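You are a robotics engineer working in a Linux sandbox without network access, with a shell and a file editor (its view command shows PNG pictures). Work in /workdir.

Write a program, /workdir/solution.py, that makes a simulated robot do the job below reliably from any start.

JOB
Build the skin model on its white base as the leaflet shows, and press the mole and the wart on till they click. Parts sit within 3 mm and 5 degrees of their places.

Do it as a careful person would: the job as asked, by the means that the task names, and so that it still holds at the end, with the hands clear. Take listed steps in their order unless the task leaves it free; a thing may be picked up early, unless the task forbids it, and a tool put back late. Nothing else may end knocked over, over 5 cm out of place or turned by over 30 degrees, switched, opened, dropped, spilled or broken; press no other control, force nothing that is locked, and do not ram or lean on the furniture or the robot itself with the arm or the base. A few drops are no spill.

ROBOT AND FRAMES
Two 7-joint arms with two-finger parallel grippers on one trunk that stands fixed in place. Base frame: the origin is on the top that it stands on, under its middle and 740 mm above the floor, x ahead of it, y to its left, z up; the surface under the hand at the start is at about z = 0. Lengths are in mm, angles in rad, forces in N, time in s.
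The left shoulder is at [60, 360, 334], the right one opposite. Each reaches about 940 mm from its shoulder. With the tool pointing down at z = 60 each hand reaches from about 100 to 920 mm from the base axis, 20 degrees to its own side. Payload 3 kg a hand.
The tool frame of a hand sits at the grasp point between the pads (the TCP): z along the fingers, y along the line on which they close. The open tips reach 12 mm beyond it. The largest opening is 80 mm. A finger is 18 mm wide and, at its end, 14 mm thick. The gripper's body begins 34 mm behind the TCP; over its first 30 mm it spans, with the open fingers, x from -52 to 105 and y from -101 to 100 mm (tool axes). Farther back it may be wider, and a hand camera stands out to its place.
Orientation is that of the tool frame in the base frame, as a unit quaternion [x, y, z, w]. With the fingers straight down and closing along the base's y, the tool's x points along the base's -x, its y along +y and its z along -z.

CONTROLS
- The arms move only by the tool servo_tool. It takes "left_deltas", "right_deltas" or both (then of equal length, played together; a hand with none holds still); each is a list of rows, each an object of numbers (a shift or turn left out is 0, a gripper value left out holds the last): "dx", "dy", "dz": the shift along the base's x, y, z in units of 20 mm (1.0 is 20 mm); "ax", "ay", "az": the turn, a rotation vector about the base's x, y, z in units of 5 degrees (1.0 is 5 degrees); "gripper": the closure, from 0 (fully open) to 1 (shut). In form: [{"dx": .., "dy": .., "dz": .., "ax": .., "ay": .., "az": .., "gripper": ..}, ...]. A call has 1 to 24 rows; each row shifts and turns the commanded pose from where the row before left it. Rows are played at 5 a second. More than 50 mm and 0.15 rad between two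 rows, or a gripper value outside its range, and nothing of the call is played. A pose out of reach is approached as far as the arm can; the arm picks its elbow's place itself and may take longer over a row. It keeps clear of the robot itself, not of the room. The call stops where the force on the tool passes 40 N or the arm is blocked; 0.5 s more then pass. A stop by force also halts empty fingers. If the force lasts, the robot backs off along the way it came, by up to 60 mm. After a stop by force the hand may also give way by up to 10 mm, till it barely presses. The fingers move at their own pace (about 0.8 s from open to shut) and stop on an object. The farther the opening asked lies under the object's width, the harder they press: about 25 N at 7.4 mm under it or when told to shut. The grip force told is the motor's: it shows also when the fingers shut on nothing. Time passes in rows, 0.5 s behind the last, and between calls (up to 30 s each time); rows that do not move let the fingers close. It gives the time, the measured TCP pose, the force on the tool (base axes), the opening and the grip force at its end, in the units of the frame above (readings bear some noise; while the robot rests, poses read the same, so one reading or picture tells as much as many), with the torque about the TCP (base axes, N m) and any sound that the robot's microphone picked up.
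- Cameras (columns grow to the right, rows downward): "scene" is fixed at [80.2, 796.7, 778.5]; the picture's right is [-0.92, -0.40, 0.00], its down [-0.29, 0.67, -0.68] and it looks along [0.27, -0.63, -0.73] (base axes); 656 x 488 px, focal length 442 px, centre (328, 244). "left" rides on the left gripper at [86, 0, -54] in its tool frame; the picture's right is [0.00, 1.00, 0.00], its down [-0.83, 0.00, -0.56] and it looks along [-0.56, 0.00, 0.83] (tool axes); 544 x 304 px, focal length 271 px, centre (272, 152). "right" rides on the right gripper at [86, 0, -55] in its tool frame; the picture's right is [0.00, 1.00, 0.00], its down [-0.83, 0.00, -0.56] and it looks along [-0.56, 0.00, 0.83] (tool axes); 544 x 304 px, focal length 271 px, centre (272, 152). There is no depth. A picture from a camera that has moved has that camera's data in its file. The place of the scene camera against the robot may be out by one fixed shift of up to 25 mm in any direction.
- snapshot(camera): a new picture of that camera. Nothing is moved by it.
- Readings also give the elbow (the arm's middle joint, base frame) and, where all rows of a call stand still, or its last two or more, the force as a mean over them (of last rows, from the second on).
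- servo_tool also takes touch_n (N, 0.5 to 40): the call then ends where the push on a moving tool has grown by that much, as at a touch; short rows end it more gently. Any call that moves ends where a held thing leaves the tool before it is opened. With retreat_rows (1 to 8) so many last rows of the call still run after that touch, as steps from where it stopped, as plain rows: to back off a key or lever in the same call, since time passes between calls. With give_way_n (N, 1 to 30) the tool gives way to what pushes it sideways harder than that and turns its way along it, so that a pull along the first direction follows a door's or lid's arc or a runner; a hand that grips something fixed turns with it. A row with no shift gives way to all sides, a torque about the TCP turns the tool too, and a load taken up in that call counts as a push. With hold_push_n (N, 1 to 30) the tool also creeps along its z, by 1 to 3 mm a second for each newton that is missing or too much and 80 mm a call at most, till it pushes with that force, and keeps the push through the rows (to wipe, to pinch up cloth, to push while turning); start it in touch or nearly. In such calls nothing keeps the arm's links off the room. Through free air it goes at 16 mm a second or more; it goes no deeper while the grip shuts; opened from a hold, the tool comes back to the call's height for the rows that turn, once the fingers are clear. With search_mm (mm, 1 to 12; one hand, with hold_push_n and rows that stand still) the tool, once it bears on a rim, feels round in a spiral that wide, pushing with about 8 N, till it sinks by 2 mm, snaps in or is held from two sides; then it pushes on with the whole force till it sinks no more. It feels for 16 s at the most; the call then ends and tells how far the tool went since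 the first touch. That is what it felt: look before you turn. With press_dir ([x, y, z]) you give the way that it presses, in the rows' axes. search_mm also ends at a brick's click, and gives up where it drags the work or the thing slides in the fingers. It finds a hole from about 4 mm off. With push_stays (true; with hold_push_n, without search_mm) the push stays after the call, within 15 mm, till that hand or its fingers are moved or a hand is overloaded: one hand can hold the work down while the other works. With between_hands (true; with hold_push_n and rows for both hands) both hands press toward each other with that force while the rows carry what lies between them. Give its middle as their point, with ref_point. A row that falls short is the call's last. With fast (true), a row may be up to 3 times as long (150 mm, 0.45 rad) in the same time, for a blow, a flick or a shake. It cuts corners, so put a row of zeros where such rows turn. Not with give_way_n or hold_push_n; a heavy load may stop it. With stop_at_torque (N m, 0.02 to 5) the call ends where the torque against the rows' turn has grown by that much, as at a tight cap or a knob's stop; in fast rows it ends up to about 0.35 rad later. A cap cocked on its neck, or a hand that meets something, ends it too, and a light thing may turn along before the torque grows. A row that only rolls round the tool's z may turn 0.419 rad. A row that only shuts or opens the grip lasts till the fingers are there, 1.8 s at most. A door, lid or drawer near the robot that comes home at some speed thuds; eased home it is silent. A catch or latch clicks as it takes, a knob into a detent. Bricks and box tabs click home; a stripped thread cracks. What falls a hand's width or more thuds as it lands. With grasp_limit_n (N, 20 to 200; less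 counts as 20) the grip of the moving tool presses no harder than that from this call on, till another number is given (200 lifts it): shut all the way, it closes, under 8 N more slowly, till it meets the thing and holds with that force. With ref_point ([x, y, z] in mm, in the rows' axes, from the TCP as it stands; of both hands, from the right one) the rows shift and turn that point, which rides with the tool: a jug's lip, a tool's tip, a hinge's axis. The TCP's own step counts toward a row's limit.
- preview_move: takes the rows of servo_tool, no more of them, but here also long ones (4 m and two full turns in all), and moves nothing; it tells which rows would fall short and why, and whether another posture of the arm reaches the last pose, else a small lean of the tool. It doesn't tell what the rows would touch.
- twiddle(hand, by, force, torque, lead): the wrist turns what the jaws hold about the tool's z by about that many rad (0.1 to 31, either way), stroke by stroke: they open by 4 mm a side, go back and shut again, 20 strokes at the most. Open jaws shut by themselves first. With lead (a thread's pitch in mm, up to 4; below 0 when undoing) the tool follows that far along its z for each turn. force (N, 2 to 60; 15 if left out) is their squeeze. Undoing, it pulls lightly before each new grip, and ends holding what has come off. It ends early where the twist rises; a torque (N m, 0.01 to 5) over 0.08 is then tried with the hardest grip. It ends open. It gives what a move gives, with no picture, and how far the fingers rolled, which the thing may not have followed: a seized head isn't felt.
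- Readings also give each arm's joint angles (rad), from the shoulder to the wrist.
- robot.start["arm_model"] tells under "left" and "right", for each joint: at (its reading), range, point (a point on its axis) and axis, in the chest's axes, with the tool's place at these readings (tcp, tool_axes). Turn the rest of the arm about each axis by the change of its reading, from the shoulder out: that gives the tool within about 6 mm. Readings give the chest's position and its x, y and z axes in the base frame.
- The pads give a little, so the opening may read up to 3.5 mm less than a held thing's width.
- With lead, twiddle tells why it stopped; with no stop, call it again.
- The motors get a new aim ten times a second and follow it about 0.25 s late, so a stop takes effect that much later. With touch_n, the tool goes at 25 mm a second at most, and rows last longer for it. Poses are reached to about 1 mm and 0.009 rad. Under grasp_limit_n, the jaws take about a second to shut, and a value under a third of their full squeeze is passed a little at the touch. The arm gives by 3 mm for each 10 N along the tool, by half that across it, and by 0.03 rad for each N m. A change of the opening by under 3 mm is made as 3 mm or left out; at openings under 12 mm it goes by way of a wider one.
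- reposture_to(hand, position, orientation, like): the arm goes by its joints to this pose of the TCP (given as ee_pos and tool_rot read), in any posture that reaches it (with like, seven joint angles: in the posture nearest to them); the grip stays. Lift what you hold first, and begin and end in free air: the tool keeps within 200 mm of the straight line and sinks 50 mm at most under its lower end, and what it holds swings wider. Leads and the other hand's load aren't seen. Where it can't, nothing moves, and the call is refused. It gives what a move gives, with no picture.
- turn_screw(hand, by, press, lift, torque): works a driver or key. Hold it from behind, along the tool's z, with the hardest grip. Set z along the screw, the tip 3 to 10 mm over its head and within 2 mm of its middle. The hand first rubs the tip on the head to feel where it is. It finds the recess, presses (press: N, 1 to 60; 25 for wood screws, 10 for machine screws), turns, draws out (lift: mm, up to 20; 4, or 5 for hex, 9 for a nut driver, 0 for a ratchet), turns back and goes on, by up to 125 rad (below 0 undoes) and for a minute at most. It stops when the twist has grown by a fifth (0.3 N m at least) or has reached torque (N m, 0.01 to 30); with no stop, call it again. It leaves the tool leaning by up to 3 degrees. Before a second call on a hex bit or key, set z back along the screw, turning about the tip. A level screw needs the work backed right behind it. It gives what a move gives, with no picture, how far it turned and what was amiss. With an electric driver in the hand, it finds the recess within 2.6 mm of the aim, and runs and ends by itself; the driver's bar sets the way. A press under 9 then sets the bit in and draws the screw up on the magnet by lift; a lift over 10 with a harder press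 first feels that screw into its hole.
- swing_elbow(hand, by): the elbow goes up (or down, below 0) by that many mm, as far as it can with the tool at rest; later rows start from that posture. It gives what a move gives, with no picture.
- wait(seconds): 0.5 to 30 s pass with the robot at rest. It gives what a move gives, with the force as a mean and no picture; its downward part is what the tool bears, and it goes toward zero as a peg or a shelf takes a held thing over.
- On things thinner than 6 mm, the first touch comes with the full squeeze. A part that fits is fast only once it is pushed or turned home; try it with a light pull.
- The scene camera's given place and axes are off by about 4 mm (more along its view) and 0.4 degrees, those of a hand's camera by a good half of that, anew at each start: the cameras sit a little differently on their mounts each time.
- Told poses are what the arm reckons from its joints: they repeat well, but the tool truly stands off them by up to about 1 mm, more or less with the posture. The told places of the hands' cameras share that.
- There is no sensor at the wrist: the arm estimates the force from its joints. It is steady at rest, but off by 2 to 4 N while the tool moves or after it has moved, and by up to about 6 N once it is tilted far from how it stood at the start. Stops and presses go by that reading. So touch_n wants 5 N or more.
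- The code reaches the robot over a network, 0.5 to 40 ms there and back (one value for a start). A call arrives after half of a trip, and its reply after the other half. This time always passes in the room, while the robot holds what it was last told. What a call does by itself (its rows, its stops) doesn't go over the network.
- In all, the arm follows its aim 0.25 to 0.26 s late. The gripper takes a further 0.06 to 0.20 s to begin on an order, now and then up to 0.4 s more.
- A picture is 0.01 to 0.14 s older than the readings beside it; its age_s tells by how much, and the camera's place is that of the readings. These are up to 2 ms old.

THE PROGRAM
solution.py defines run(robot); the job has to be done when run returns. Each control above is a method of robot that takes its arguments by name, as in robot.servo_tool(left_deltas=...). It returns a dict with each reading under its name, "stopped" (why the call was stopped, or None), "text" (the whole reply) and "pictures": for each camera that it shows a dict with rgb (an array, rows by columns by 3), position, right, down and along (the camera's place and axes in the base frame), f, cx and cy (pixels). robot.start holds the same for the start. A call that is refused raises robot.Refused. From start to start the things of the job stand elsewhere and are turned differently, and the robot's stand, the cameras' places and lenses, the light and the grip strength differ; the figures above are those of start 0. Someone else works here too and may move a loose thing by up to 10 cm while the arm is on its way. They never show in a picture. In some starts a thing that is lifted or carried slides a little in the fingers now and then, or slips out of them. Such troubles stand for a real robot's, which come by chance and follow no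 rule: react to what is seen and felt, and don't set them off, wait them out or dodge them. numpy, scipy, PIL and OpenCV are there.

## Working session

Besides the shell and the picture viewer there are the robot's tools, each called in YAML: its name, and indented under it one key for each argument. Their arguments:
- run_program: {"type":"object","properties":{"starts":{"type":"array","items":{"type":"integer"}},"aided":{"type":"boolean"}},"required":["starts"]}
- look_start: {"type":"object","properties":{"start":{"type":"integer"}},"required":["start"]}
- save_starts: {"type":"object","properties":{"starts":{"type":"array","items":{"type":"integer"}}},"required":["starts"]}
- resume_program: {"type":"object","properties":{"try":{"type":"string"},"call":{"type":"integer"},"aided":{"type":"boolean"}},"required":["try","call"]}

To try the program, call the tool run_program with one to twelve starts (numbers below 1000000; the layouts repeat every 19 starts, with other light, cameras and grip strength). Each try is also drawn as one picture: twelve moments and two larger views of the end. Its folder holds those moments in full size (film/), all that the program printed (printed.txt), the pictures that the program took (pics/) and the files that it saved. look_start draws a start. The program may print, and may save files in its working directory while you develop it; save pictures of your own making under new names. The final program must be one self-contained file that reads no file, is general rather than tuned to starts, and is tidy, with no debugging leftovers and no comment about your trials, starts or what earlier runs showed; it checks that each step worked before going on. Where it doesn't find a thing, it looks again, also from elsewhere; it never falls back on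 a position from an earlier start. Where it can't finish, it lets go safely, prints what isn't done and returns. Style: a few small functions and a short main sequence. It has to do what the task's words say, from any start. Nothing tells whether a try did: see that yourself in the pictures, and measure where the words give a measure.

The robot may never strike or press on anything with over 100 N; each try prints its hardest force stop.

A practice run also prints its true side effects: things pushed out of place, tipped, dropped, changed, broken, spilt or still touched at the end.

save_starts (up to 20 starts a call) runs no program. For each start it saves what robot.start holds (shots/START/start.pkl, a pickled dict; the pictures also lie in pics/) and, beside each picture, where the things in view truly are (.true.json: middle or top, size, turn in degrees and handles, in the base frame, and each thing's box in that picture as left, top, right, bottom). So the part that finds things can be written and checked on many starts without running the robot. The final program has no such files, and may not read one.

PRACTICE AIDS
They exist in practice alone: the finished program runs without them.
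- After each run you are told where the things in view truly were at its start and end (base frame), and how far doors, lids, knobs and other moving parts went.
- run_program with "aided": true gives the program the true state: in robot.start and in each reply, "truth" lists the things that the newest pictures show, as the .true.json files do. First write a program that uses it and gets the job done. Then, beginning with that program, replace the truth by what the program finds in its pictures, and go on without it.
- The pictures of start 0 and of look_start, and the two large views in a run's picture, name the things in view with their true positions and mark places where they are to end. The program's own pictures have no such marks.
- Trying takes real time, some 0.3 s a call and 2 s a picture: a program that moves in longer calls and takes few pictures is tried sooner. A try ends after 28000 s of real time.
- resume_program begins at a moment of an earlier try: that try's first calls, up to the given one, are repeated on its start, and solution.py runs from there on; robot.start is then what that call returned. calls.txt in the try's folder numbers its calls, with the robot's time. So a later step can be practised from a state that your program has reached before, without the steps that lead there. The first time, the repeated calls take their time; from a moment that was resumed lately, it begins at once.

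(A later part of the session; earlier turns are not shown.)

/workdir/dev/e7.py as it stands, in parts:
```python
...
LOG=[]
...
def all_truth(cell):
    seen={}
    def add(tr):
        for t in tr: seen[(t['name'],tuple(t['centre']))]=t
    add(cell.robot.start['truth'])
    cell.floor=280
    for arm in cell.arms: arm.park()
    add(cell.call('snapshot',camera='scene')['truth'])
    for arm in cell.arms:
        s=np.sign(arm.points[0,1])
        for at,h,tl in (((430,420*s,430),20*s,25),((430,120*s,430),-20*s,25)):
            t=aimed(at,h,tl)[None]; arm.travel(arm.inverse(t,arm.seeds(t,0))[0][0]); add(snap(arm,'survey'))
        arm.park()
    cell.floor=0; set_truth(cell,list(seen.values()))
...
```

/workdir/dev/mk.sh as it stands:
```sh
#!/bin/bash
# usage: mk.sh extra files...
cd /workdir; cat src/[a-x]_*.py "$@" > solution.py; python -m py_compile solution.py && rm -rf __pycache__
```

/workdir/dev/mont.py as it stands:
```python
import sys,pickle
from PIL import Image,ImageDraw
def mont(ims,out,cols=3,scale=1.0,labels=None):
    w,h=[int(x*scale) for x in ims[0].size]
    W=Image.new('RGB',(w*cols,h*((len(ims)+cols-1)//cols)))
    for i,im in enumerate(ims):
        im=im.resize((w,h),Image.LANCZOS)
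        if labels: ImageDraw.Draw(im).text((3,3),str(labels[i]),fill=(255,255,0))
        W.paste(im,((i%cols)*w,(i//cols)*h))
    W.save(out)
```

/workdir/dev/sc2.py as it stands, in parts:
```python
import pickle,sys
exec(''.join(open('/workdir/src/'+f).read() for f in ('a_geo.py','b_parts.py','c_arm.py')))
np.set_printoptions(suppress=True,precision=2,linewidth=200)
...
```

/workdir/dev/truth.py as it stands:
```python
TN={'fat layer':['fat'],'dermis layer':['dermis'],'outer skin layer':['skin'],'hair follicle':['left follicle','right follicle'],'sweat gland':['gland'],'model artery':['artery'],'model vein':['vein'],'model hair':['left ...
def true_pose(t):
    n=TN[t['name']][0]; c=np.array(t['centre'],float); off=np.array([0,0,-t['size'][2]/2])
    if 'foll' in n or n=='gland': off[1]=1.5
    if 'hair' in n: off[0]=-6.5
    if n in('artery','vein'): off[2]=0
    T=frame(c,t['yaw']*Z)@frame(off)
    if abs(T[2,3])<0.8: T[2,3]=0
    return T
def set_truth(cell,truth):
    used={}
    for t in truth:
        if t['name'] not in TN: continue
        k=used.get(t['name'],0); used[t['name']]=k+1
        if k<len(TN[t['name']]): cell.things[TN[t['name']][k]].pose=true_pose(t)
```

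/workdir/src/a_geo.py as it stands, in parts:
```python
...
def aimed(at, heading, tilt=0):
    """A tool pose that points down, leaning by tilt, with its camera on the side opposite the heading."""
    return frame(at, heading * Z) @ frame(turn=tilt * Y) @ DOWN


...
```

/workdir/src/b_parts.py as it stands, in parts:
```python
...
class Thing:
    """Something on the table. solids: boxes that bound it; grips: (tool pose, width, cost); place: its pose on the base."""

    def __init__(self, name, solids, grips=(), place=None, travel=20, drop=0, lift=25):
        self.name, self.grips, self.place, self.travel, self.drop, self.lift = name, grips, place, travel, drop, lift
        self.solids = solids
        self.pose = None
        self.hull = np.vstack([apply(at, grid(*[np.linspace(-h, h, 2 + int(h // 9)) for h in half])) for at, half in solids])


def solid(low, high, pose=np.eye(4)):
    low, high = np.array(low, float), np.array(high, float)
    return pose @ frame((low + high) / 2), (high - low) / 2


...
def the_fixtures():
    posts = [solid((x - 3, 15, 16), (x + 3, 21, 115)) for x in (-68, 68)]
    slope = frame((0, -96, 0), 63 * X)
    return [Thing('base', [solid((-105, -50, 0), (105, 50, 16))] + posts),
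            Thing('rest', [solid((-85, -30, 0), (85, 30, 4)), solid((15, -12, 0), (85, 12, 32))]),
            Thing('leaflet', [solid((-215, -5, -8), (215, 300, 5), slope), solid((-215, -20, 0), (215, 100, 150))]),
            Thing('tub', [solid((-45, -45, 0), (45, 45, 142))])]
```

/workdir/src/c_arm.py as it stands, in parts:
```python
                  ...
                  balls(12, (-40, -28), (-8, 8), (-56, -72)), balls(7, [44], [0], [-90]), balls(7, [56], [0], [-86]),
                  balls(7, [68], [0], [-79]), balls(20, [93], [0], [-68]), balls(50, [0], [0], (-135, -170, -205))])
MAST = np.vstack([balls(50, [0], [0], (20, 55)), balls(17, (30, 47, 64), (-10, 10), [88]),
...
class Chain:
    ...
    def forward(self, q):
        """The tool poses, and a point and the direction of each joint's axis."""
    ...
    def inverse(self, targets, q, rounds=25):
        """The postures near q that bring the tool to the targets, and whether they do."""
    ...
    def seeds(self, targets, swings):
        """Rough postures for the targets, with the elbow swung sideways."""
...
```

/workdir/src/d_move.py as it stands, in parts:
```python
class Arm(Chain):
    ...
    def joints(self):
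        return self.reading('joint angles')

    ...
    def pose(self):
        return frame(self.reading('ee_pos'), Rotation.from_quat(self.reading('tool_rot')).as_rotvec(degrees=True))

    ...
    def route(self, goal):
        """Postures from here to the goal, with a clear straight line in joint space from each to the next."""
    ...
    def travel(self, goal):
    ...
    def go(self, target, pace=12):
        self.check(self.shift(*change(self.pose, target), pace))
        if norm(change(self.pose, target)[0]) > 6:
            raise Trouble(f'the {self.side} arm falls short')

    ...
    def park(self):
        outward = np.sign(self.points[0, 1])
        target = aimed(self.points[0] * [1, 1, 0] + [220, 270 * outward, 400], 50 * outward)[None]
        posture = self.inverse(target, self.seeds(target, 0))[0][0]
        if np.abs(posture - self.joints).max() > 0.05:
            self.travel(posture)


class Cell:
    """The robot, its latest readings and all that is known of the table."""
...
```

run_program:
  starts: [5]
  aided: true

```text
start 5: the program crashed; ended at 2 s after 1 calls; force stops 1, the hardest at 83 N; side effects: none; picture: runs/009_start5/film.png
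truly, at the start (base frame, mm): fat layer middle [230.0, 211.0, 15.0], turned 24.0 degrees; dermis layer middle [528.0, -319.0, 22.0], turned 95.0 degrees; outer skin layer middle [455.0, 134.0, 7.0], turned 148.0 degrees; hair follicle middle [442.0, -163.0, 17.0], turned 11.0 degrees; hair follicle middle [408.0, 323.0, 17.0], turned -15.0 degrees; sweat gland middle [448.0, -86.0, 17.0], turned 134.0 degrees; model artery middle [439.0, -355.0, 20.0], turned -100.0 degrees; model vein middle [431.0, -399.0, 20.0], turned -100.0 degrees; model hair middle [427.0, -452.0, 56.0], turned -40.0 degrees; model hair middle [420.0, -496.0, 56.0], turned -40.0 degrees; model mole middle [497.0, 248.0, 8.0], turned 70.0 degrees; model wart middle [385.0, -269.0, 8.0], turned -34.0 degrees; leaflet middle [673.0, 16.0, 133.0], turned -87.0 degrees; model parts rest middle [427.0, -420.0, 16.0], turned -100.0 degrees; skin model base middle [276.0, -50.0, 58.0], turned -90.0 degrees
truly, at the end (base frame, mm): fat layer middle [230.0, 211.0, 15.0], turned 24.0 degrees; dermis layer middle [528.0, -319.0, 22.0], turned 95.0 degrees; outer skin layer middle [455.0, 134.0, 7.0], turned 148.0 degrees; hair follicle middle [442.0, -163.0, 17.0], turned 11.0 degrees; hair follicle middle [408.0, 323.0, 17.0], turned -15.0 degrees; sweat gland middle [448.0, -86.0, 17.0], turned 134.0 degrees; model artery middle [439.0, -355.0, 20.0], turned -100.0 degrees; model vein middle [431.0, -399.0, 20.0], turned -100.0 degrees; model hair middle [427.0, -452.0, 56.0], turned -40.0 degrees; model hair middle [420.0, -496.0, 56.0], turned -40.0 degrees; model mole middle [497.0, 248.0, 8.0], turned 70.0 degrees; model wart middle [385.0, -269.0, 8.0], turned -34.0 degrees; model parts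 rest middle [427.0, -420.0, 16.0], turned -100.0 degrees; leaflet middle [673.0, 16.0, 133.0], turned -87.0 degrees
Traceback (most recent call last):
  File "solution.py", line 557, in run
    cell=Cell(robot); all_truth(cell)
                      ~~~~~~~~~^^^^^^
  File "solution.py", line 547, in all_truth
    for arm in cell.arms: arm.park()
                          ~~~~~~~~^^
  File "solution.py", line 350, in park
    self.travel(posture)
    ~~~~~~~~~~~^^^^^^^^^
  File "solution.py", line 317, in travel
    self.check(self.cell.call('reposture_to', hand=self.side, position=pose[:3, 3].tolist(),
    ~~~~~~~~~~^^^^^^^^^^^^^^^^^^^^^^^^^^^^^^^^^^^^^^^^^^^^^^^^^^^^^^^^^^^^^^^^^^^^^^^^^^^^^^
  File "solution.py", line 322, in check
    raise Trouble(f"the {self.side} arm stopped: {reply['stopped']}")
<run_path>.Trouble: the left arm stopped: stopped (left hand): the force on the tool passed its limit at 83 N (the readings are from after the stop); the commanded pose is now the measured one
```

```bash
cd /workdir; cat runs/009_start5/calls.txt | cut -c1-900; ls runs/009_start5 runs/009_start5/film; python - <<'E'
import pickle
s=pickle.load(open('shots/5/start.pkl','rb')); print(s['text'])
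E
```

```text
1 1.6 s reposture_to
runs/009_start5:
calls.txt
film
film.png
pics
printed.txt
solution.py

runs/009_start5/film:
00_0s.png
01_0s.png
02_0s.png
03_0s.png
04_0s.png
05_0s.png
06_2s.png
07_2s.png
08_2s.png
09_2s.png
10_2s.png
11_2s.png
t: 0.0
left_ee_pos: [626.4, -65.8, 289.5]
left_tool_rot: [0.0, 1.0, 0.0, 0.0]
left_force: [0.0, 0.0, 0.0]
left_torque: [0.0, 0.0, 0.0]
left_finger_gap: 79.9
left_gripper_force: 0.1
left_joint angles: [0.593, 0.541, 0.068, 1.41, -0.037, 1.19, 0.665]
left_elbow: [250.0, 224.9, 562.0]
right_ee_pos: [363.2, -472.2, 242.6]
right_tool_rot: [0.001, 1.0, 0.001, -0.003]
right_force: [0.0, 0.0, 0.0]
right_torque: [0.0, 0.0, 0.0]
right_finger_gap: 79.9
right_gripper_force: 0.0
right_joint angles: [0.038, -0.634, -0.435, 2.871, -0.325, 0.89, -0.106]
right_elbow: [-65.2, -400.0, 633.1]
chest position: [-0.0, -0.1, 334.1]
chest axes: [[1.0, 0.0, 0.0], [0.0, 1.0, 0.0], [0.0, 0.0, 1.0]]
```

View /workdir/runs/009_start5/film.png

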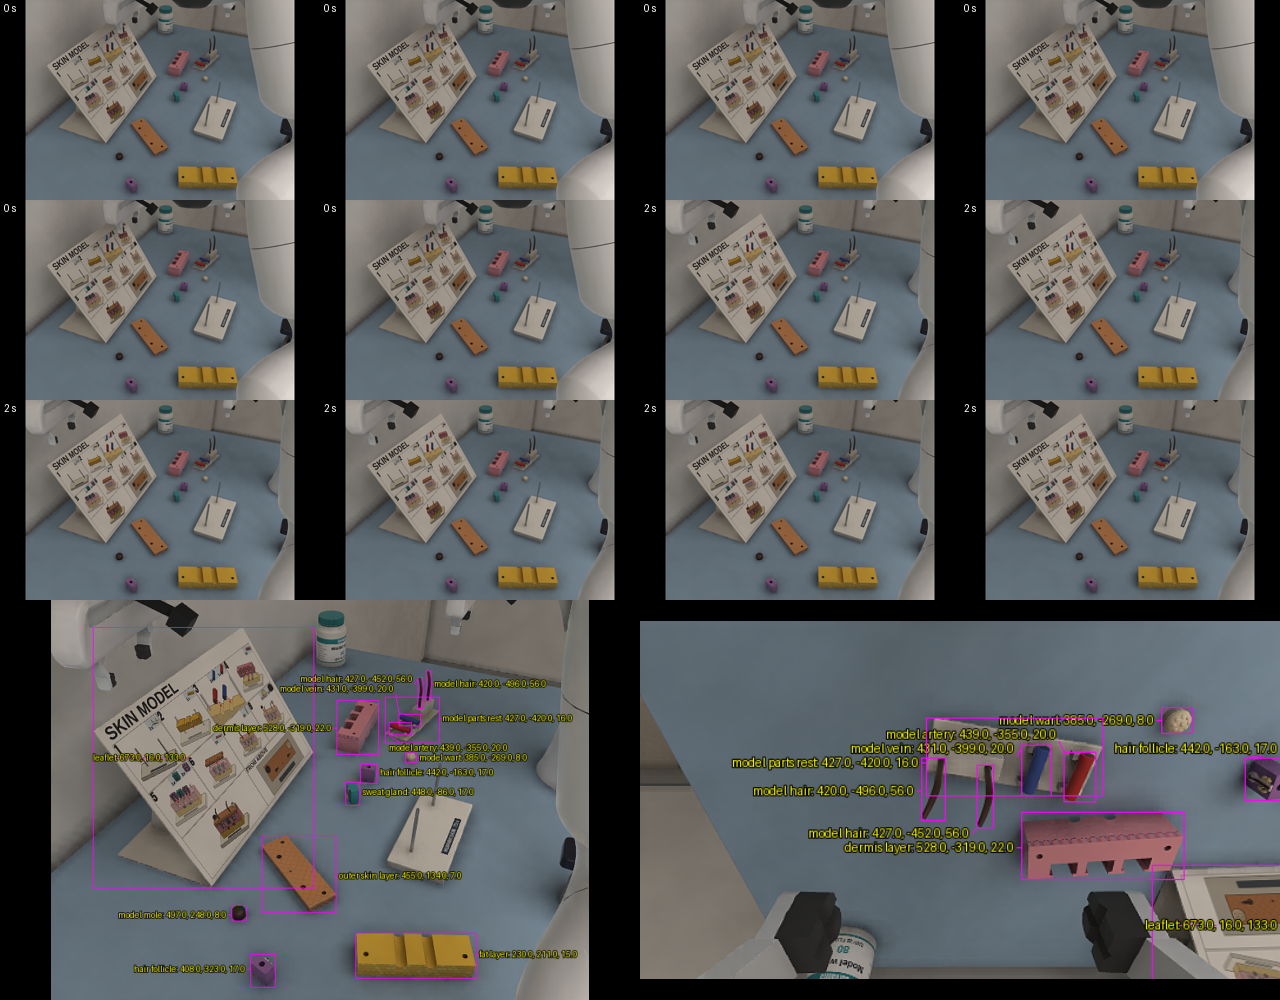

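```bash
cd /workdir; cat > dev/e8.py <<'E'
def run(robot):
    np.set_printoptions(suppress=True,precision=2,linewidth=200)
    cell=Cell(robot); set_truth(cell,robot.start['truth']); cell.floor=280
    L,R=cell.arms
    old=cell.call
    def call(c,**k):
        print(c,k); r=old(c,**k); print(r['text'][:700]); return r
    cell.call=call
    t=aimed(L.points[0]*[1,1,0]+[220,270,400],50)[None]; g=L.inverse(t,L.seeds(t,0))[0][0]
    way=L.route(g); print(way); print(L.forward(np.linspace(way[0],way[1],12))[0][:,:3,3])
    try: L.park()
    except Trouble as e: print(e)
    robot.snapshot(camera='left'); robot.snapshot(camera='scene')
E
dev/mk.sh dev/truth.py dev/e8.py
```

```text
(no output)
```

run_program:
  starts: [5]
  aided: true

```text
start 5: the program ran to its end; ended at 2 s after 3 calls; force stops 1, the hardest at 92 N; side effects: none; picture: runs/010_start5/film.png
truly, at the start (base frame, mm): fat layer middle [230.0, 211.0, 15.0], turned 24.0 degrees; dermis layer middle [528.0, -319.0, 22.0], turned 95.0 degrees; outer skin layer middle [455.0, 134.0, 7.0], turned 148.0 degrees; hair follicle middle [442.0, -163.0, 17.0], turned 11.0 degrees; hair follicle middle [408.0, 323.0, 17.0], turned -15.0 degrees; sweat gland middle [448.0, -86.0, 17.0], turned 134.0 degrees; model artery middle [439.0, -355.0, 20.0], turned -100.0 degrees; model vein middle [431.0, -399.0, 20.0], turned -100.0 degrees; model hair middle [427.0, -452.0, 56.0], turned -40.0 degrees; model hair middle [420.0, -496.0, 56.0], turned -40.0 degrees; model mole middle [497.0, 248.0, 8.0], turned 70.0 degrees; model wart middle [385.0, -269.0, 8.0], turned -34.0 degrees; leaflet middle [673.0, 16.0, 133.0], turned -87.0 degrees; model parts rest middle [427.0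, -420.0, 16.0], turned -100.0 degrees; skin model base middle [276.0, -50.0, 58.0], turned -90.0 degrees
truly, at the end (base frame, mm): fat layer middle [230.0, 211.0, 15.0], turned 24.0 degrees; dermis layer middle [528.0, -319.0, 22.0], turned 95.0 degrees; outer skin layer middle [455.0, 134.0, 7.0], turned 148.0 degrees; hair follicle middle [442.0, -163.0, 17.0], turned 11.0 degrees; hair follicle middle [408.0, 323.0, 17.0], turned -15.0 degrees; sweat gland middle [448.0, -86.0, 17.0], turned 134.0 degrees; model artery middle [439.0, -355.0, 20.0], turned -100.0 degrees; model vein middle [431.0, -399.0, 20.0], turned -100.0 degrees; model hair middle [427.0, -452.0, 56.0], turned -40.0 degrees; model hair middle [420.0, -496.0, 56.0], turned -40.0 degrees; model mole middle [497.0, 248.0, 8.0], turned 70.0 degrees; model wart middle [385.0, -269.0, 8.0], turned -34.0 degrees; model parts rest middle [427.0, -420.0, 16.0], turned -100.0 degrees; leaflet middle [673.0, 16.0, 133.0], turned -87.0 degrees
[[ 0.59  0.54  0.07  1.41 -0.04  1.19  0.67]
 [-0.89 -0.67  0.    2.52 -0.    1.29 -0.01]]
[[626.43 -66.33 290.34]
 [656.93  28.16 318.01]
 [670.41 123.92 342.66]
 [667.33 217.65 364.04]
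 [648.86 306.25 381.93]
 [616.75 387.05 396.14]
 [573.27 457.85 406.55]
 [521.03 517.09 413.06]
 [462.82 563.85 415.63]
 [401.49 597.87 414.26]
 [339.74 619.56 409.02]
 [280.   629.9  400.  ]]
reposture_to {'hand': 'left', 'position': [656.6266187543089, 277.46062178525443, 376.3649653091488], 'orientation': [-0.14230674585594716, 0.9897861583729148, 0.008047616212816487, 0.0027178393199622283], 'like': [0.09961475675546422, 0.13727090292341376, 0.04535411351186788, 1.779610503124203, -0.024675975961444774, 1.224325692324667, 0.43855137705105807]}
t: 1.7
left_ee_pos: [664.7, 222.9, 356.7]
left_tool_rot: [-0.118, 0.993, 0.008, -0.004]
left_force: [0.0, 0.5, 0.8]
left_torque: [0.06, -0.05, 0.05]
left_finger_gap: 79.9
left_gripper_force: 0.0
left_joint angles: [0.183, 0.211, 0.047, 1.728, -0.024, 1.215, 0.476]
left_elbow: [203.0, 330.0, 626.0]
right_ee_pos: [363.0, -472.5, 242.5]
right_tool_rot: [0.001, 1.0, 0.001, -0.003]
right_force: [-0.5, -0.7, 1.4]
right_torque: [0.17, -0.14, 0.11]
right_finger_gap: 79.9
right_gripper_force: 0.1
right_joint angles: [0.037, -0.634, -0.435, 2.871, -0.326, 0.89, -0.106]
right_elbow: [-65.1, -398.9, 632.7]
the left wrist leant on something, up to 31 N
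chest position: [-0.0, -0.0, 334.1]
chest axes: [[1.
the left arm stopped: stopped (left hand): the force on the tool passed its limit at 92 N (the readings are from after the stop); the commanded pose is now the measured one
```

```bash
cd /workdir; cat runs/010_start5/printed.txt; ls runs/010_start5/pics
```

```text
[[ 0.59  0.54  0.07  1.41 -0.04  1.19  0.67]
 [-0.89 -0.67  0.    2.52 -0.    1.29 -0.01]]
[[626.43 -66.33 290.34]
 [656.93  28.16 318.01]
 [670.41 123.92 342.66]
 [667.33 217.65 364.04]
 [648.86 306.25 381.93]
 [616.75 387.05 396.14]
 [573.27 457.85 406.55]
 [521.03 517.09 413.06]
 [462.82 563.85 415.63]
 [401.49 597.87 414.26]
 [339.74 619.56 409.02]
 [280.   629.9  400.  ]]
reposture_to {'hand': 'left', 'position': [656.6266187543089, 277.46062178525443, 376.3649653091488], 'orientation': [-0.14230674585594716, 0.9897861583729148, 0.008047616212816487, 0.0027178393199622283], 'like': [0.09961475675546422, 0.13727090292341376, 0.04535411351186788, 1.779610503124203, -0.024675975961444774, 1.224325692324667, 0.43855137705105807]}
t: 1.7
left_ee_pos: [664.7, 222.9, 356.7]
left_tool_rot: [-0.118, 0.993, 0.008, -0.004]
left_force: [0.0, 0.5, 0.8]
left_torque: [0.06, -0.05, 0.05]
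left_finger_gap: 79.9
left_gripper_force: 0.0
left_joint angles: [0.183, 0.211, 0.047, 1.728, -0.024, 1.215, 0.476]
left_elbow: [203.0, 330.0, 626.0]
right_ee_pos: [363.0, -472.5, 242.5]
right_tool_rot: [0.001, 1.0, 0.001, -0.003]
right_force: [-0.5, -0.7, 1.4]
right_torque: [0.17, -0.14, 0.11]
right_finger_gap: 79.9
right_gripper_force: 0.1
right_joint angles: [0.037, -0.634, -0.435, 2.871, -0.326, 0.89, -0.106]
right_elbow: [-65.1, -398.9, 632.7]
the left wrist leant on something, up to 31 N
chest position: [-0.0, -0.0, 334.1]
chest axes: [[1.
the left arm stopped: stopped (left hand): the force on the tool passed its limit at 92 N (the readings are from after the stop); the commanded pose is now the measured one
000_left.json
000_left.png
000_right.json
000_right.png
000_scene.json
000_scene.png
002_left.json
002_left.png
003_scene.json
003_scene.png
```

```bash
cd /workdir; python - <<'E'
import sys,pickle; sys.path.insert(0,'dev')
from mont import *
ims=[Image.open(f'runs/010_start5/pics/{n}.png').convert('RGB').resize((656,488)) for n in ('000_scene','003_scene','002_left')]
mont(ims,'v/f.png',cols=3)
E
cat runs/010_start5/pics/003_scene.json
```

```text
{"position": [158.6, 650.5, 646.0], "right": [-0.9075, -0.42, 0.0], "down": [-0.2696, 0.5826, -0.7667], "along": [0.322, -0.6958, -0.642], "f": 620.7, "cx": 328.0, "cy": 244.0, "age_s": 0.02}
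```

View /workdir/v/f.png

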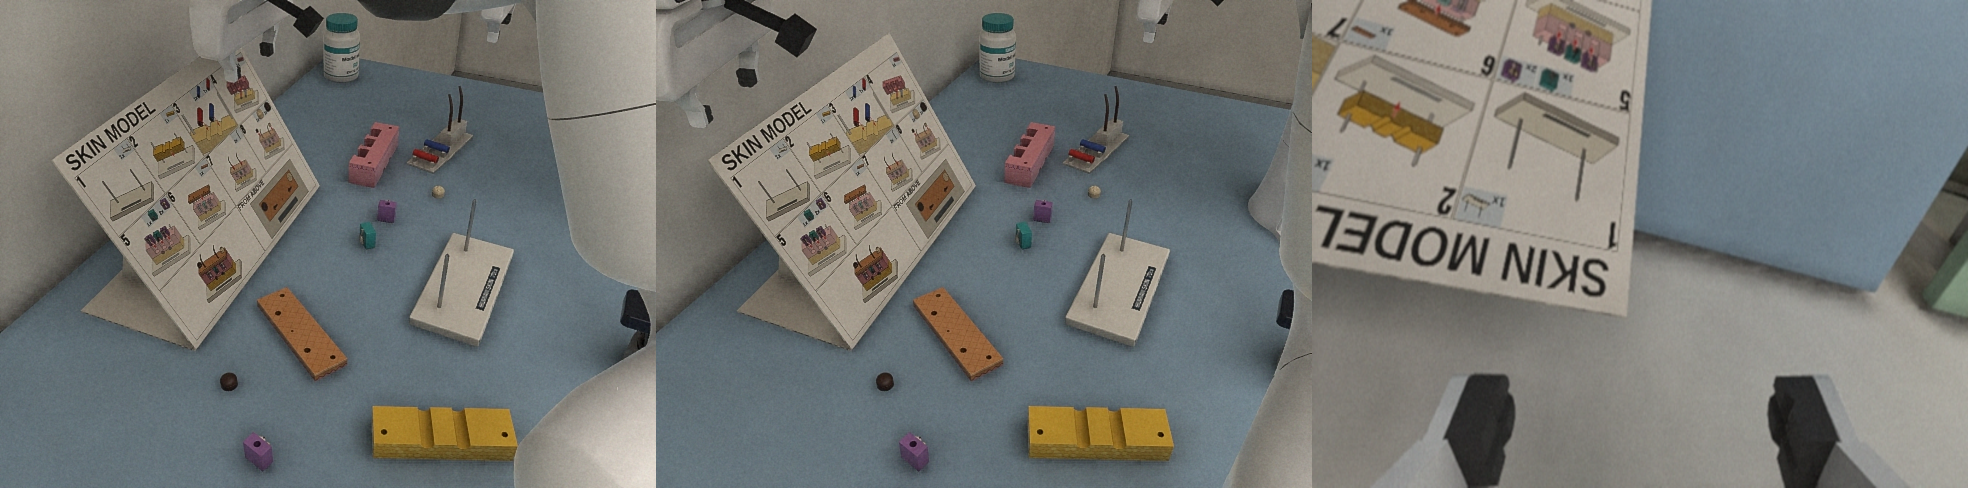

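```bash
cd /workdir; cat > dev/e9.py <<'E'
import pickle
def run(robot):
    np.set_printoptions(suppress=True,precision=2,linewidth=200)
    cell=Cell(robot); set_truth(cell,robot.start['truth']); LOG=[]
    L,R=cell.arms
    for arm in cell.arms:
        s=np.sign(arm.points[0,1]); p=arm.pose[:3,3]
        arm.go(aimed((min(p[0],420),p[1],max(p[2],320)),0),pace=30)
        arm.go(aimed((400,330*s,330),0),pace=30)
    for arm in cell.arms:
        s=np.sign(arm.points[0,1])
        for at,h,tl in (((450,330*s,380),0,-60),((450,250*s,420),-20*s,-80),((420,450*s,420),35*s,-75),((300,600*s,420),80*s,-60)):
            t=aimed(at,h,tl)[None]; q,ok=arm.inverse(t,arm.joints[None],60); print(ok,q)
            try: arm.travel(q[0])
            except Trouble as e: print(e)
            r=cell.call('snapshot',camera=arm.side); LOG.append(dict(pic=r['pictures'][arm.side],tag=str((at,h,tl))))
        arm.park()
    pickle.dump(LOG,open('log.pkl','wb'))
E
dev/mk.sh dev/truth.py dev/e9.py
```

```text
(no output)
```

run_program:
  starts: [5,16]
  aided: true

```text
start 5: the program ran to its end; ended at 43 s after 34 calls; force stops 0; side effects: none; picture: runs/011_start5/film.png
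truly, at the start (base frame, mm): fat layer middle [230.0, 211.0, 15.0], turned 24.0 degrees; dermis layer middle [528.0, -319.0, 22.0], turned 95.0 degrees; outer skin layer middle [455.0, 134.0, 7.0], turned 148.0 degrees; hair follicle middle [442.0, -163.0, 17.0], turned 11.0 degrees; hair follicle middle [408.0, 323.0, 17.0], turned -15.0 degrees; sweat gland middle [448.0, -86.0, 17.0], turned 134.0 degrees; model artery middle [439.0, -355.0, 20.0], turned -100.0 degrees; model vein middle [431.0, -399.0, 20.0], turned -100.0 degrees; model hair middle [427.0, -452.0, 56.0], turned -40.0 degrees; model hair middle [420.0, -496.0, 56.0], turned -40.0 degrees; model mole middle [497.0, 248.0, 8.0], turned 70.0 degrees; model wart middle [385.0, -269.0, 8.0], turned -34.0 degrees; leaflet middle [673.0, 16.0, 133.0], turned -87.0 degrees; model parts rest middle [427.0, -420.0, 16.0], turned -100.0 degrees; skin model base middle [276.0, -50.0, 58.0], turned -90.0 degrees
truly, at the end (base frame, mm): fat layer middle [230.0, 211.0, 15.0], turned 24.0 degrees; dermis layer middle [528.0, -319.0, 22.0], turned 95.0 degrees; hair follicle middle [408.0, 323.0, 17.0], turned -15.0 degrees; model hair middle [427.0, -452.0, 56.0], turned -40.0 degrees; model hair middle [420.0, -496.0, 56.0], turned -40.0 degrees
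[ True] [[ 0.1  -0.75 -0.29  2.84 -1.97  0.    1.74]]
[ True] [[ 0.89 -1.03 -0.79  2.82 -2.63  0.32  2.02]]
[ True] [[-0.28 -1.01 -0.    2.96 -1.88  0.33  1.98]]
[ True] [[-0.07 -1.18 -0.31  2.95 -1.38  1.21  1.6 ]]
[ True] [[ 0.14 -0.76 -0.33  2.85 -1.93  0.03  1.69]]
[ True] [[ 0.89 -1.03 -0.79  2.82 -2.63  0.32  2.02]]
[ True] [[-0.28 -1.01 -0.01  2.96 -1.88  0.34  1.98]]
[ True] [[-0.08 -1.18 -0.3   2.95 -1.37  1.2   1.6 ]]

start 16: the program ran to its end; ended at 42 s after 34 calls; force stops 0; side effects: none; picture: runs/011_start16/film.png
truly, at the start (base frame, mm): fat layer middle [400.0, 607.0, 15.0], turned 105.0 degrees; dermis layer middle [142.0, 62.0, 22.0], turned -125.0 degrees; outer skin layer middle [35.0, 553.0, 7.0], turned -111.0 degrees; hair follicle middle [123.0, -181.0, 17.0], turned -114.0 degrees; hair follicle middle [273.0, 538.0, 17.0], turned 32.0 degrees; sweat gland middle [371.0, 400.0, 17.0], turned 74.0 degrees; model artery middle [330.0, 65.0, 20.0], turned -86.0 degrees; model vein middle [333.0, 20.0, 20.0], turned -86.0 degrees; model hair middle [344.0, -33.0, 56.0], turned -25.0 degrees; model hair middle [347.0, -76.0, 56.0], turned -25.0 degrees; model mole middle [326.0, 604.0, 8.0], turned -22.0 degrees; model wart middle [315.0, 181.0, 8.0], turned -154.0 degrees; skin model base middle [226.0, 300.0, 58.0], turned -90.0 degrees; leaflet middle [621.0, 297.0, 133.0], turned -79.0 degrees; model parts rest middle [335.0, -1.0, 16.0], turned -86.0 degrees
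truly, at the end (base frame, mm): fat layer middle [400.0, 607.0, 15.0], turned 105.0 degrees; dermis layer middle [142.0, 62.0, 22.0], turned -125.0 degrees; outer skin layer middle [35.0, 553.0, 7.0], turned -111.0 degrees; hair follicle middle [273.0, 538.0, 17.0], turned 32.0 degrees; sweat gland middle [371.0, 400.0, 17.0], turned 74.0 degrees; model mole middle [326.0, 604.0, 8.0], turned -22.0 degrees; model wart middle [315.0, 181.0, 8.0], turned -154.0 degrees
[ True] [[ 0.09 -0.74 -0.27  2.83 -1.99 -0.01  1.77]]
[ True] [[ 0.89 -1.03 -0.79  2.82 -2.63  0.32  2.02]]
[ True] [[-0.28 -1.01 -0.01  2.96 -1.88  0.33  1.98]]
[ True] [[-0.09 -1.18 -0.3   2.95 -1.37  1.19  1.6 ]]
[ True] [[ 0.1  -0.75 -0.29  2.84 -1.96  0.    1.74]]
[ True] [[ 0.89 -1.03 -0.79  2.82 -2.63  0.32  2.02]]
[ True] [[-0.27 -1.01 -0.01  2.96 -1.88  0.34  1.97]]
[ True] [[-0.08 -1.18 -0.3   2.95 -1.37  1.2   1.6 ]]
```

```bash
cd /workdir; ls runs; python - <<'E'
import sys,pickle,glob; sys.path.insert(0,'dev')
from mont import *
L=sum([pickle.load(open(f,'rb')) for f in sorted(glob.glob('runs/01[12]_*/log.pkl'))],[])
mont([Image.fromarray(l['pic']['rgb']).rotate(180) for l in L],'v/f.png',cols=4,scale=0.9,labels=[f"{i} {l['tag']}" for i,l in enumerate(L)])
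E
```

```text
002_start5
003_start5
004_start5
005_start5
006_start0
007_start9
008_start16
009_start5
010_start5
011_start16
011_start5
```

View /workdir/v/f.png

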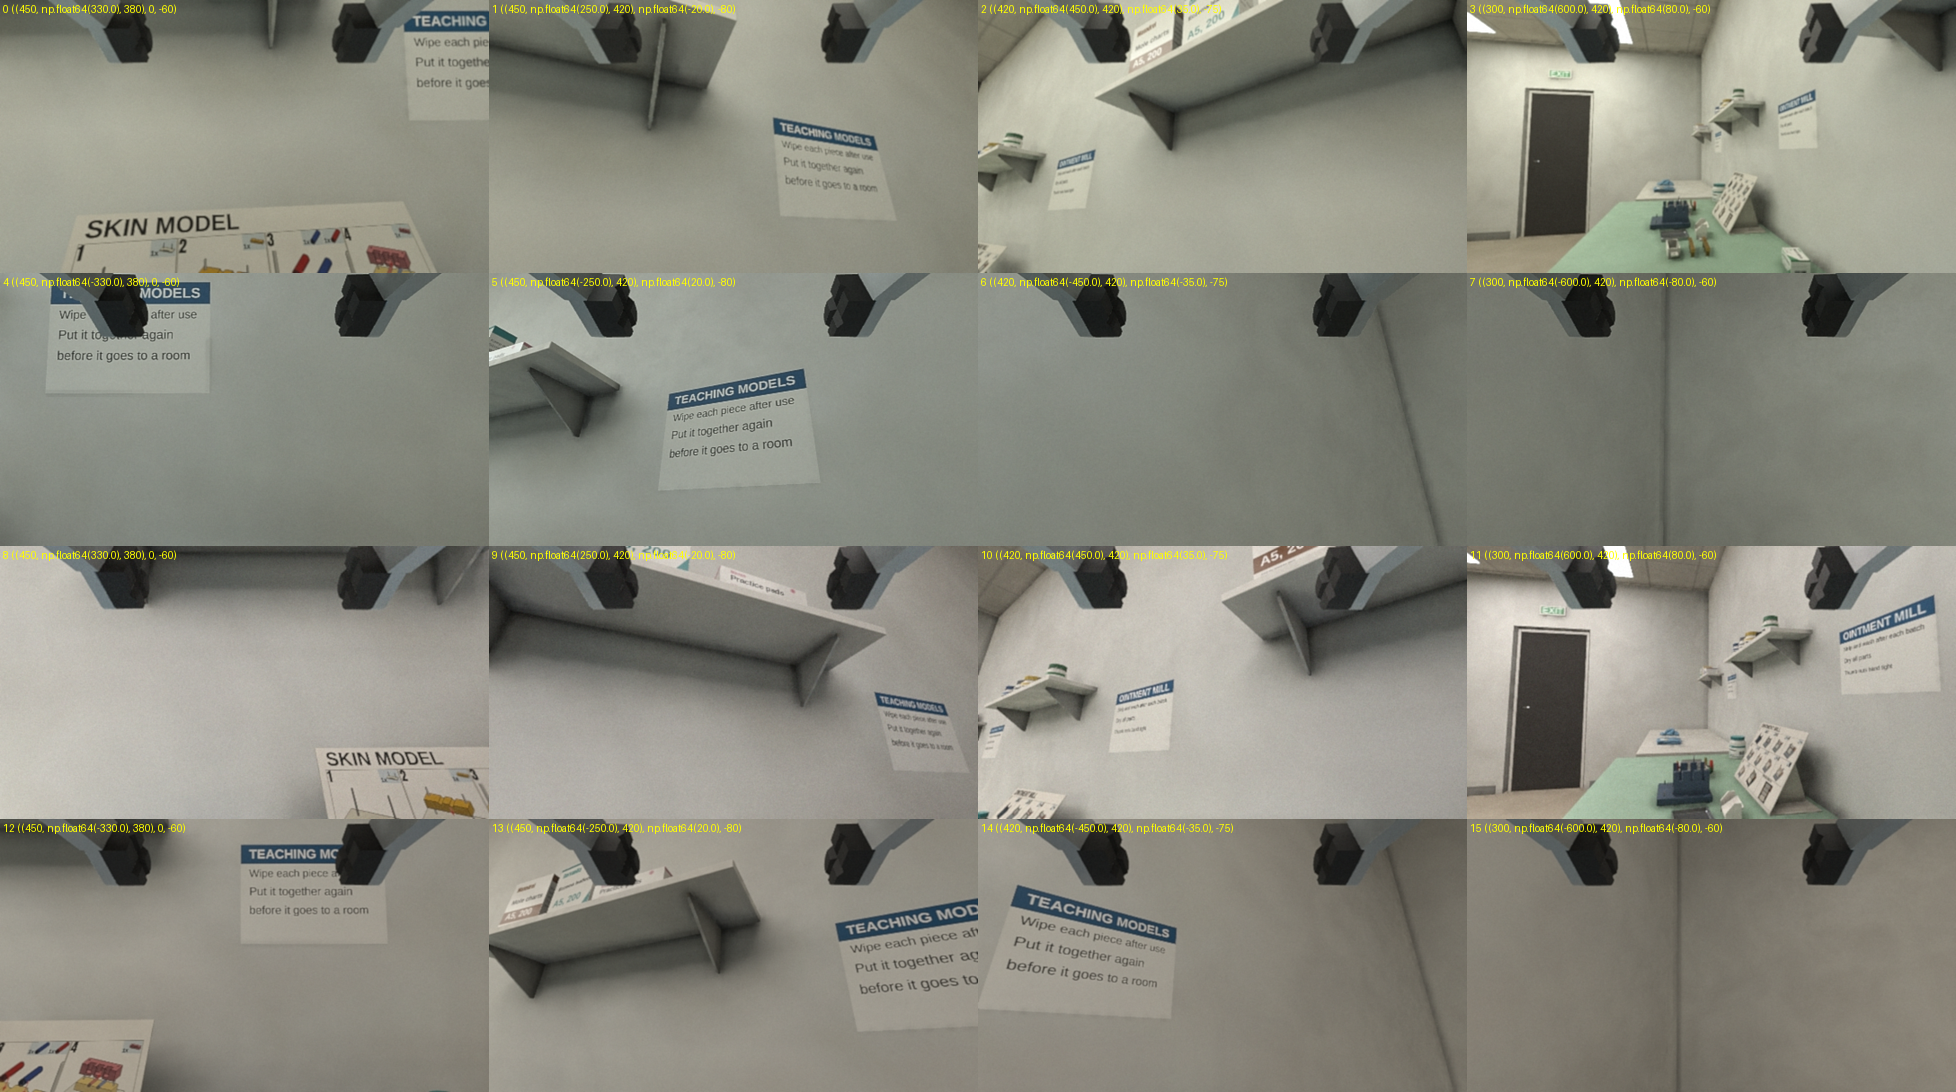

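```bash
cd /workdir; cat > dev/tri.py <<'E'
import numpy as np,pickle,glob
from numpy.linalg import norm
np.set_printoptions(suppress=True,precision=1)
L=sum([pickle.load(open(f,'rb')) for f in sorted(glob.glob('/workdir/runs/011_*/log.pkl'))],[])
def ray(x,y):
    i=int(x//489)+4*int(y//273); p=L[i]['pic']; u=544-(x%489)/.9; v=304-(y%273)/.9
    d=np.array(p['along'])+np.array(p['right'])*(u-p['cx'])/p['f']+np.array(p['down'])*(v-p['cy'])/p['f']; return np.array(p['position']),d/norm(d)
def tri(*px):
    rs=[ray(*p) for p in px]
    A=sum(np.eye(3)-np.outer(d,d) for o,d in rs); b=sum((np.eye(3)-np.outer(d,d))@o for o,d in rs); x=np.linalg.solve(A,b); return x,np.array([norm(np.cross(x-o,d)) for o,d in rs])
def onx(p,x):
    o,d=ray(*p); return o+d*(x-o[0])/d[0]
def onz(p,z):
    o,d=ray(*p); return o+d*(z-o[2])/d[2]
print('s16 bracket R bottom',tri((650,129),(577,436),(271,47)))
print('s16 shelf back right',tri((708,88),(620,388)))
print('s16 shelf front right',tri((735,20),(558,352)))
print('s16 bracket front',tri((664,20),(531,369)))
print('s5 bracket R bottom',tri((803,706),(718,972),(440,603)))
print('s5 shelf front right',tri((885,633),(737,868)))
print('s5 bracket L bottom',tri((1310,674),(531,997)))
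w=tri((650,129),(577,436))[0][0]
print('corner s16',onx((1400,400),w),'s5',onx((1420,960),tri((803,706),(718,972))[0][0]))
print('left front s16',onz((1095,97),tri((735,20),(558,352))[0][2]),'s5',onz((1222,600),tri((885,633),(737,868))[0][2]))
E
python dev/tri.py; python - <<'E'
import pickle,numpy as np
np.set_printoptions(suppress=True,precision=2,linewidth=200)
for i in range(19):
    s=pickle.load(open(f'/workdir/shots/{i}/start.pkl','rb')); print(i,s['left_ee_pos'],s['right_ee_pos'],s['left_elbow'],s['right_elbow'],s['pictures']['scene']['position'], s['pictures']['left']['f'],s['pictures']['right']['f'])
E
```

```text
s16 bracket R bottom (array([788.9, 280.1, 530. ]), array([1.6, 0.2, 1.5]))
s16 shelf back right (array([792.8, 179.4, 644.7]), array([1.6, 1.6]))
s16 shelf front right (array([628.8, 182.7, 646.1]), array([5., 5.]))
s16 bracket front (array([648.4, 280.7, 635.6]), array([0., 0.]))
s5 bracket R bottom (array([843.7, -70.8, 531.5]), array([1.2, 1. , 0.3]))
s5 shelf front right (array([ 676.4, -173.4,  647.4]), array([3., 3.]))
s5 bracket L bottom (array([844.8, 528.4, 533.4]), array([0.4, 0.4]))
corner s16 [  787.4 -1801.7   810.8] s5 [  843.5 -2271.5   835.5]
left front s16 [622.  979.6 646.1] s5 [669.6 627.  647.4]
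0 [522.8, 388.6, 331.2] [585.5, -115.2, 322.2] [61.9, 360.1, 661.2] [165.0, -314.0, 640.0] [ 80.2 796.7 778.5] 271.2 271.2
1 [590.9, 201.2, 248.6] [436.8, -283.3, 269.9] [174.1, 329.0, 638.0] [5.0, -354.9, 655.9] [-82.8   2.6 871.6] 271.2 271.2
2 [503.8, 253.3, 346.1] [536.5, -220.7, 331.7] [48.0, 350.0, 660.1] [91.9, -346.1, 659.1] [-10.8 773.  711.6] 271.2 271.2
3 [539.4, 25.2, 262.7] [533.9, -447.0, 260.0] [174.8, 283.1, 630.2] [109.0, -369.0, 656.9] [   1.3 -152.3 1188.5] 271.2 271.2
4 [484.6, -22.4, 285.6] [411.6, -390.5, 338.6] [150.0, 282.9, 638.0] [-56.1, -351.1, 638.9] [  90.2 -832.1  522.1] 271.2 271.2
5 [626.4, -65.8, 289.5] [363.2, -472.2, 242.6] [250.0, 224.9, 562.0] [-65.2, -400.0, 633.1] [158.6 650.5 646. ] 271.2 271.2
6 [545.9, 142.0, 278.7] [514.2, -246.5, 338.3] [140.0, 324.8, 649.1] [63.1, -350.9, 660.9] [  51.1 -701.4  674. ] 271.2 271.2
7 [556.5, -61.0, 323.7] [336.5, -396.5, 349.6] [202.0, 251.9, 607.9] [-141.0, -357.1, 591.0] [  18.5 -938.9  627.5] 271.2 271.2
8 [594.1, -101.8, 276.9] [334.7, -411.2, 334.5] [239.9, 210.9, 561.9] [-142.9, -390.9, 588.1] [ -14.4  -54.7 1076.1] 271.2 271.2
9 [564.7, -39.6, 314.7] [391.9, -517.6, 288.2] [199.0, 256.1, 611.0] [-10.9, -321.9, 649.9] [-92.7 261.  845.3] 271.2 271.2
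10 [518.3, 9.6, 288.5] [429.1, -372.9, 309.5] [158.9, 288.2, 637.1] [-28.0, -353.1, 648.0] [141.5 692.2 769.9] 271.2 271.2
11 [593.7, 82.4, 336.6] [543.5, -438.8, 244.5] [178.0, 303.1, 633.1] [124.9, -370.0, 654.0] [ -22.8  -72.5 1063.3] 271.2 271.2
12 [548.3, 212.0, 306.1] [512.1, -241.0, 285.5] [112.8, 341.8, 655.9] [81.9, -348.9, 660.0] [334.3 965.4 617.2] 271.2 271.2
13 [591.0, -92.3, 250.2] [449.5, -505.4, 309.9] [239.3, 211.8, 564.1] [23.8, -345.0, 657.9] [ 133.7 -938.2  377.1] 271.2 271.2
14 [536.3, 68.7, 316.5] [520.3, -368.4, 251.8] [143.0, 310.1, 645.8] [95.1, -360.1, 659.2] [-264.9 -969.9  970.6] 271.2 271.2
15 [441.1, 506.7, 334.0] [584.1, -1.6, 249.3] [8.1, 340.1, 655.9] [216.0, -262.9, 603.9] [-25.9 784.3 893.8] 271.2 271.2
16 [341.8, 477.2, 275.6] [555.5, 68.3, 336.9] [-114.9, 416.0, 604.0] [199.1, -246.2, 606.7] [ -90.6 -325.   955.9] 271.2 271.2
17 [352.2, 438.3, 314.7] [484.0, 29.9, 346.3] [-114.0, 371.0, 609.9] [138.9, -289.8, 642.8] [ -19.3 1168.4  420.2] 271.2 271.2
18 [543.0, 373.1, 333.6] [633.7, -94.0, 306.8] [81.1, 360.1, 660.0] [211.8, -294.9, 616.0] [-184.4 1254.1  807.1] 271.2 271.2
```

```bash
cd /workdir/src && python - <<'E'
s=open('b_parts.py').read()
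s=s.replace("""            Thing('tub', [solid((-45, -45, 0), (45, 45, 142))])]""","""            Thing('tub', [solid((-45, -45, 0), (45, 45, 142))]),
            Thing('wall', [solid((x, -1500, z), (1000, 1500, 1500)) for x, z in ((780, 0), (680, 510), (590, 600))], pose=np.eye(4))]""")
s=s.replace("travel=20, drop=0, lift=25):","travel=20, drop=0, lift=25, pose=None):").replace("        self.pose = None\n","        self.pose = pose\n")
s=s.replace("2 + int(h // 9))","2 + min(9, int(h // 9)))")
open('b_parts.py','w').write(s)
s=open('c_arm.py').read()
s=s.replace("(-135, -170, -205))","(-135, -170, -205, -245))")
open('c_arm.py','w').write(s)
s=open('../dev/e7.py').read()
s=s.replace("    cell.floor=280\n","    for arm in cell.arms:\n        p=arm.pose[:3,3]; arm.go(aimed((min(p[0],440),p[1],max(p[2],310)),0),pace=30)\n    cell.floor=280\n")
s=s.replace("(430,420*s,430),20*s,25),((430,120*s,430),-20*s,25)","(400,420*s,400),20*s,15),((400,120*s,400),-20*s,15)")
open('../dev/e7.py','w').write(s)
E
cd /workdir; dev/mk.sh dev/truth.py dev/e7.py
```

```text
(no output)
```

run_program:
  starts: [5]
  aided: true

```text
start 5: the program ran to its end; ended at 514 s after 406 calls; force stops 1, the hardest at 48 N; side effects: none; picture: runs/012_start5/film.png
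truly, at the start (base frame, mm): fat layer middle [230.0, 211.0, 15.0], turned 24.0 degrees; dermis layer middle [528.0, -319.0, 22.0], turned 95.0 degrees; outer skin layer middle [455.0, 134.0, 7.0], turned 148.0 degrees; hair follicle middle [442.0, -163.0, 17.0], turned 11.0 degrees; hair follicle middle [408.0, 323.0, 17.0], turned -15.0 degrees; sweat gland middle [448.0, -86.0, 17.0], turned 134.0 degrees; model artery middle [439.0, -355.0, 20.0], turned -100.0 degrees; model vein middle [431.0, -399.0, 20.0], turned -100.0 degrees; model hair middle [427.0, -452.0, 56.0], turned -40.0 degrees; model hair middle [420.0, -496.0, 56.0], turned -40.0 degrees; model mole middle [497.0, 248.0, 8.0], turned 70.0 degrees; model wart middle [385.0, -269.0, 8.0], turned -34.0 degrees; leaflet middle [673.0, 16.0, 133.0], turned -87.0 degrees; model parts rest middle [427.0, -420.0, 16.0], turned -100.0 degrees; skin model base middle [276.0, -50.0, 58.0], turned -90.0 degrees
truly, at the end (base frame, mm): fat layer middle [189.0, 158.0, 15.0], turned 34.0 degrees; dermis layer middle [284.0, -50.0, 46.0], turned -90.0 degrees; outer skin layer middle [284.0, -50.0, 75.0], turned -90.0 degrees; hair follicle middle [271.0, -9.0, 51.0], turned -90.0 degrees; hair follicle middle [271.0, -89.0, 51.0], turned -90.0 degrees; sweat gland middle [270.0, -50.0, 51.0], turned -90.0 degrees; model artery middle [286.0, -30.0, 25.0], turned -90.0 degrees; model vein middle [284.0, -70.0, 25.0], turned 90.0 degrees; model hair middle [273.0, -18.0, 90.0], turned -91.0 degrees; model mole middle [294.0, 18.0, 115.0], turned 60.0 degrees; model wart middle [385.0, -269.0, 8.0], turned -34.0 degrees; skin model base middle [276.0, -50.0, 58.0], turned -90.0 degrees; leaflet middle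 [673.0, 16.0, 133.0], turned -87.0 degrees
0.4]
left_torque: [-0.12, 0.15, 0.12]
left_finger_gap: 79.9
left_gripper_force: 0.0
left_joint angles: [-0.89, -0.67, 0.005, 2.519, 0.003, 1.295, -0.014]
left_elbow: [-23.0, 256.9, 633.0]
right_ee_pos: [293.6, 16.8, 133.7]
right_tool_rot: [-0.706, 0.708, -0.002, 0.002]
right_force: [-0.2, -0.3, -0.3]
right_torque: [0.06, 0.01, -0.05]
right_finger_gap: 30.3
right_gripper_force: 0.0
right_joint angles: [0.953, 0.072, 0.063, 2.592, -0.023, 0.476, -0.534]
right_elbow: [116.1, -272.0, 643.0]
right joints allow a turn about the tool's z of: [2.618, -3.142]
chest position: [-0.0, -0.1, 334.1]
chest axes: [[1.0, 0.0, 0.0], [0.0, 1.0, 0.0], [0.0, 0.0, 1.0]]
stops so far: 1, the hardest at 48 N
[{'name': 'fat layer', 'centre': [189.0, 158.0, 15.0], 'size': [160.0, 50.0, 30.0], 'yaw': 34.0, 'tilt': 0, 'foot_top_z': [0.0, 30.0]}, {'name': 'dermis layer', 'centre': [284.0, -50.0, 46.0], 'size': [160.0, 50.0, 44.0], 'yaw': -90.0, 'tilt': 0, 'foot_top_z': [24.0, 68.0]}, {'name': 'outer skin layer', 'centre': [284.0, -50.0, 75.0], 'size': [160.0, 50.0, 14.0], 'yaw': -90.0, 'tilt': 0, 'foot_top_z': [68.0, 82.0]}, {'name': 'hair follicle', 'centre': [271.0, -9.0, 51.0], 'size': [29.0, 20.0, 34.0], 'yaw': -90.0, 'tilt': 0, 'foot_top_z': [34.0, 68.0]}, {'name': 'hair follicle', 'centre': [271.0, -89.0, 51.0], 'size': [29.0, 20.0, 34.0], 'yaw': -90.0, 'tilt': 0, 'foot_top_z': [34.0, 68.0]}, {'name': 'sweat gland', 'centre': [270.0, -50.0, 51.0], 'size': [29.0, 20.0, 34.0], 'yaw': -90.0, 'tilt': 0, 'foot_top_z': [34.0, 68.0]}, {'name': 'model artery', 'centre': [286.0, -30.0, 25.0], 'size': [14.0, 50.0, 14.0], 'yaw': -90.0, 'tilt': 27, 'foot_top_z': [15.0, 34.0]}, {'name': 'model vein', 'centre': [284.0, -70.0, 25.0], 'size': [14.0, 50.0, 14.0], 'yaw':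 90.0, 'tilt': 9, 'foot_top_z': [17.0, 33.0]}, {'name': 'model hair', 'centre': [273.0, -18.0, 90.0], 'size': [20.0, 7.0, 96.0], 'yaw': -91.0, 'tilt': 4, 'foot_top_z': [41.0, 138.0]}, {'name': 'model mole', 'centre': [294.0, 18.0, 115.0], 'size': [22.0, 22.0, 16.0], 'yaw': 60.0, 'tilt': 0, 'foot_top_z': [107.0, 123.0]}, {'name': 'model wart', 'centre': [385.0, -269.0, 8.0], 'size': [22.0, 22.0, 16.0], 'yaw': -34.0, 'tilt': 0, 'foot_top_z': [0.0, 16.0]}, {'name': 'skin model base', 'centre': [276.0, -50.0, 58.0], 'size': [210.0, 100.0, 115.0], 'yaw': -90.0, 'tilt': 0, 'foot_top_z': [0.0, 115.0]}, {'name': 'leaflet', 'centre': [673.0, 16.0, 133.0], 'size': [420.0, 193.0, 265.0], 'yaw': -87.0, 'tilt': 0, 'foot_top_z': [0.0, 265.0]}]
```

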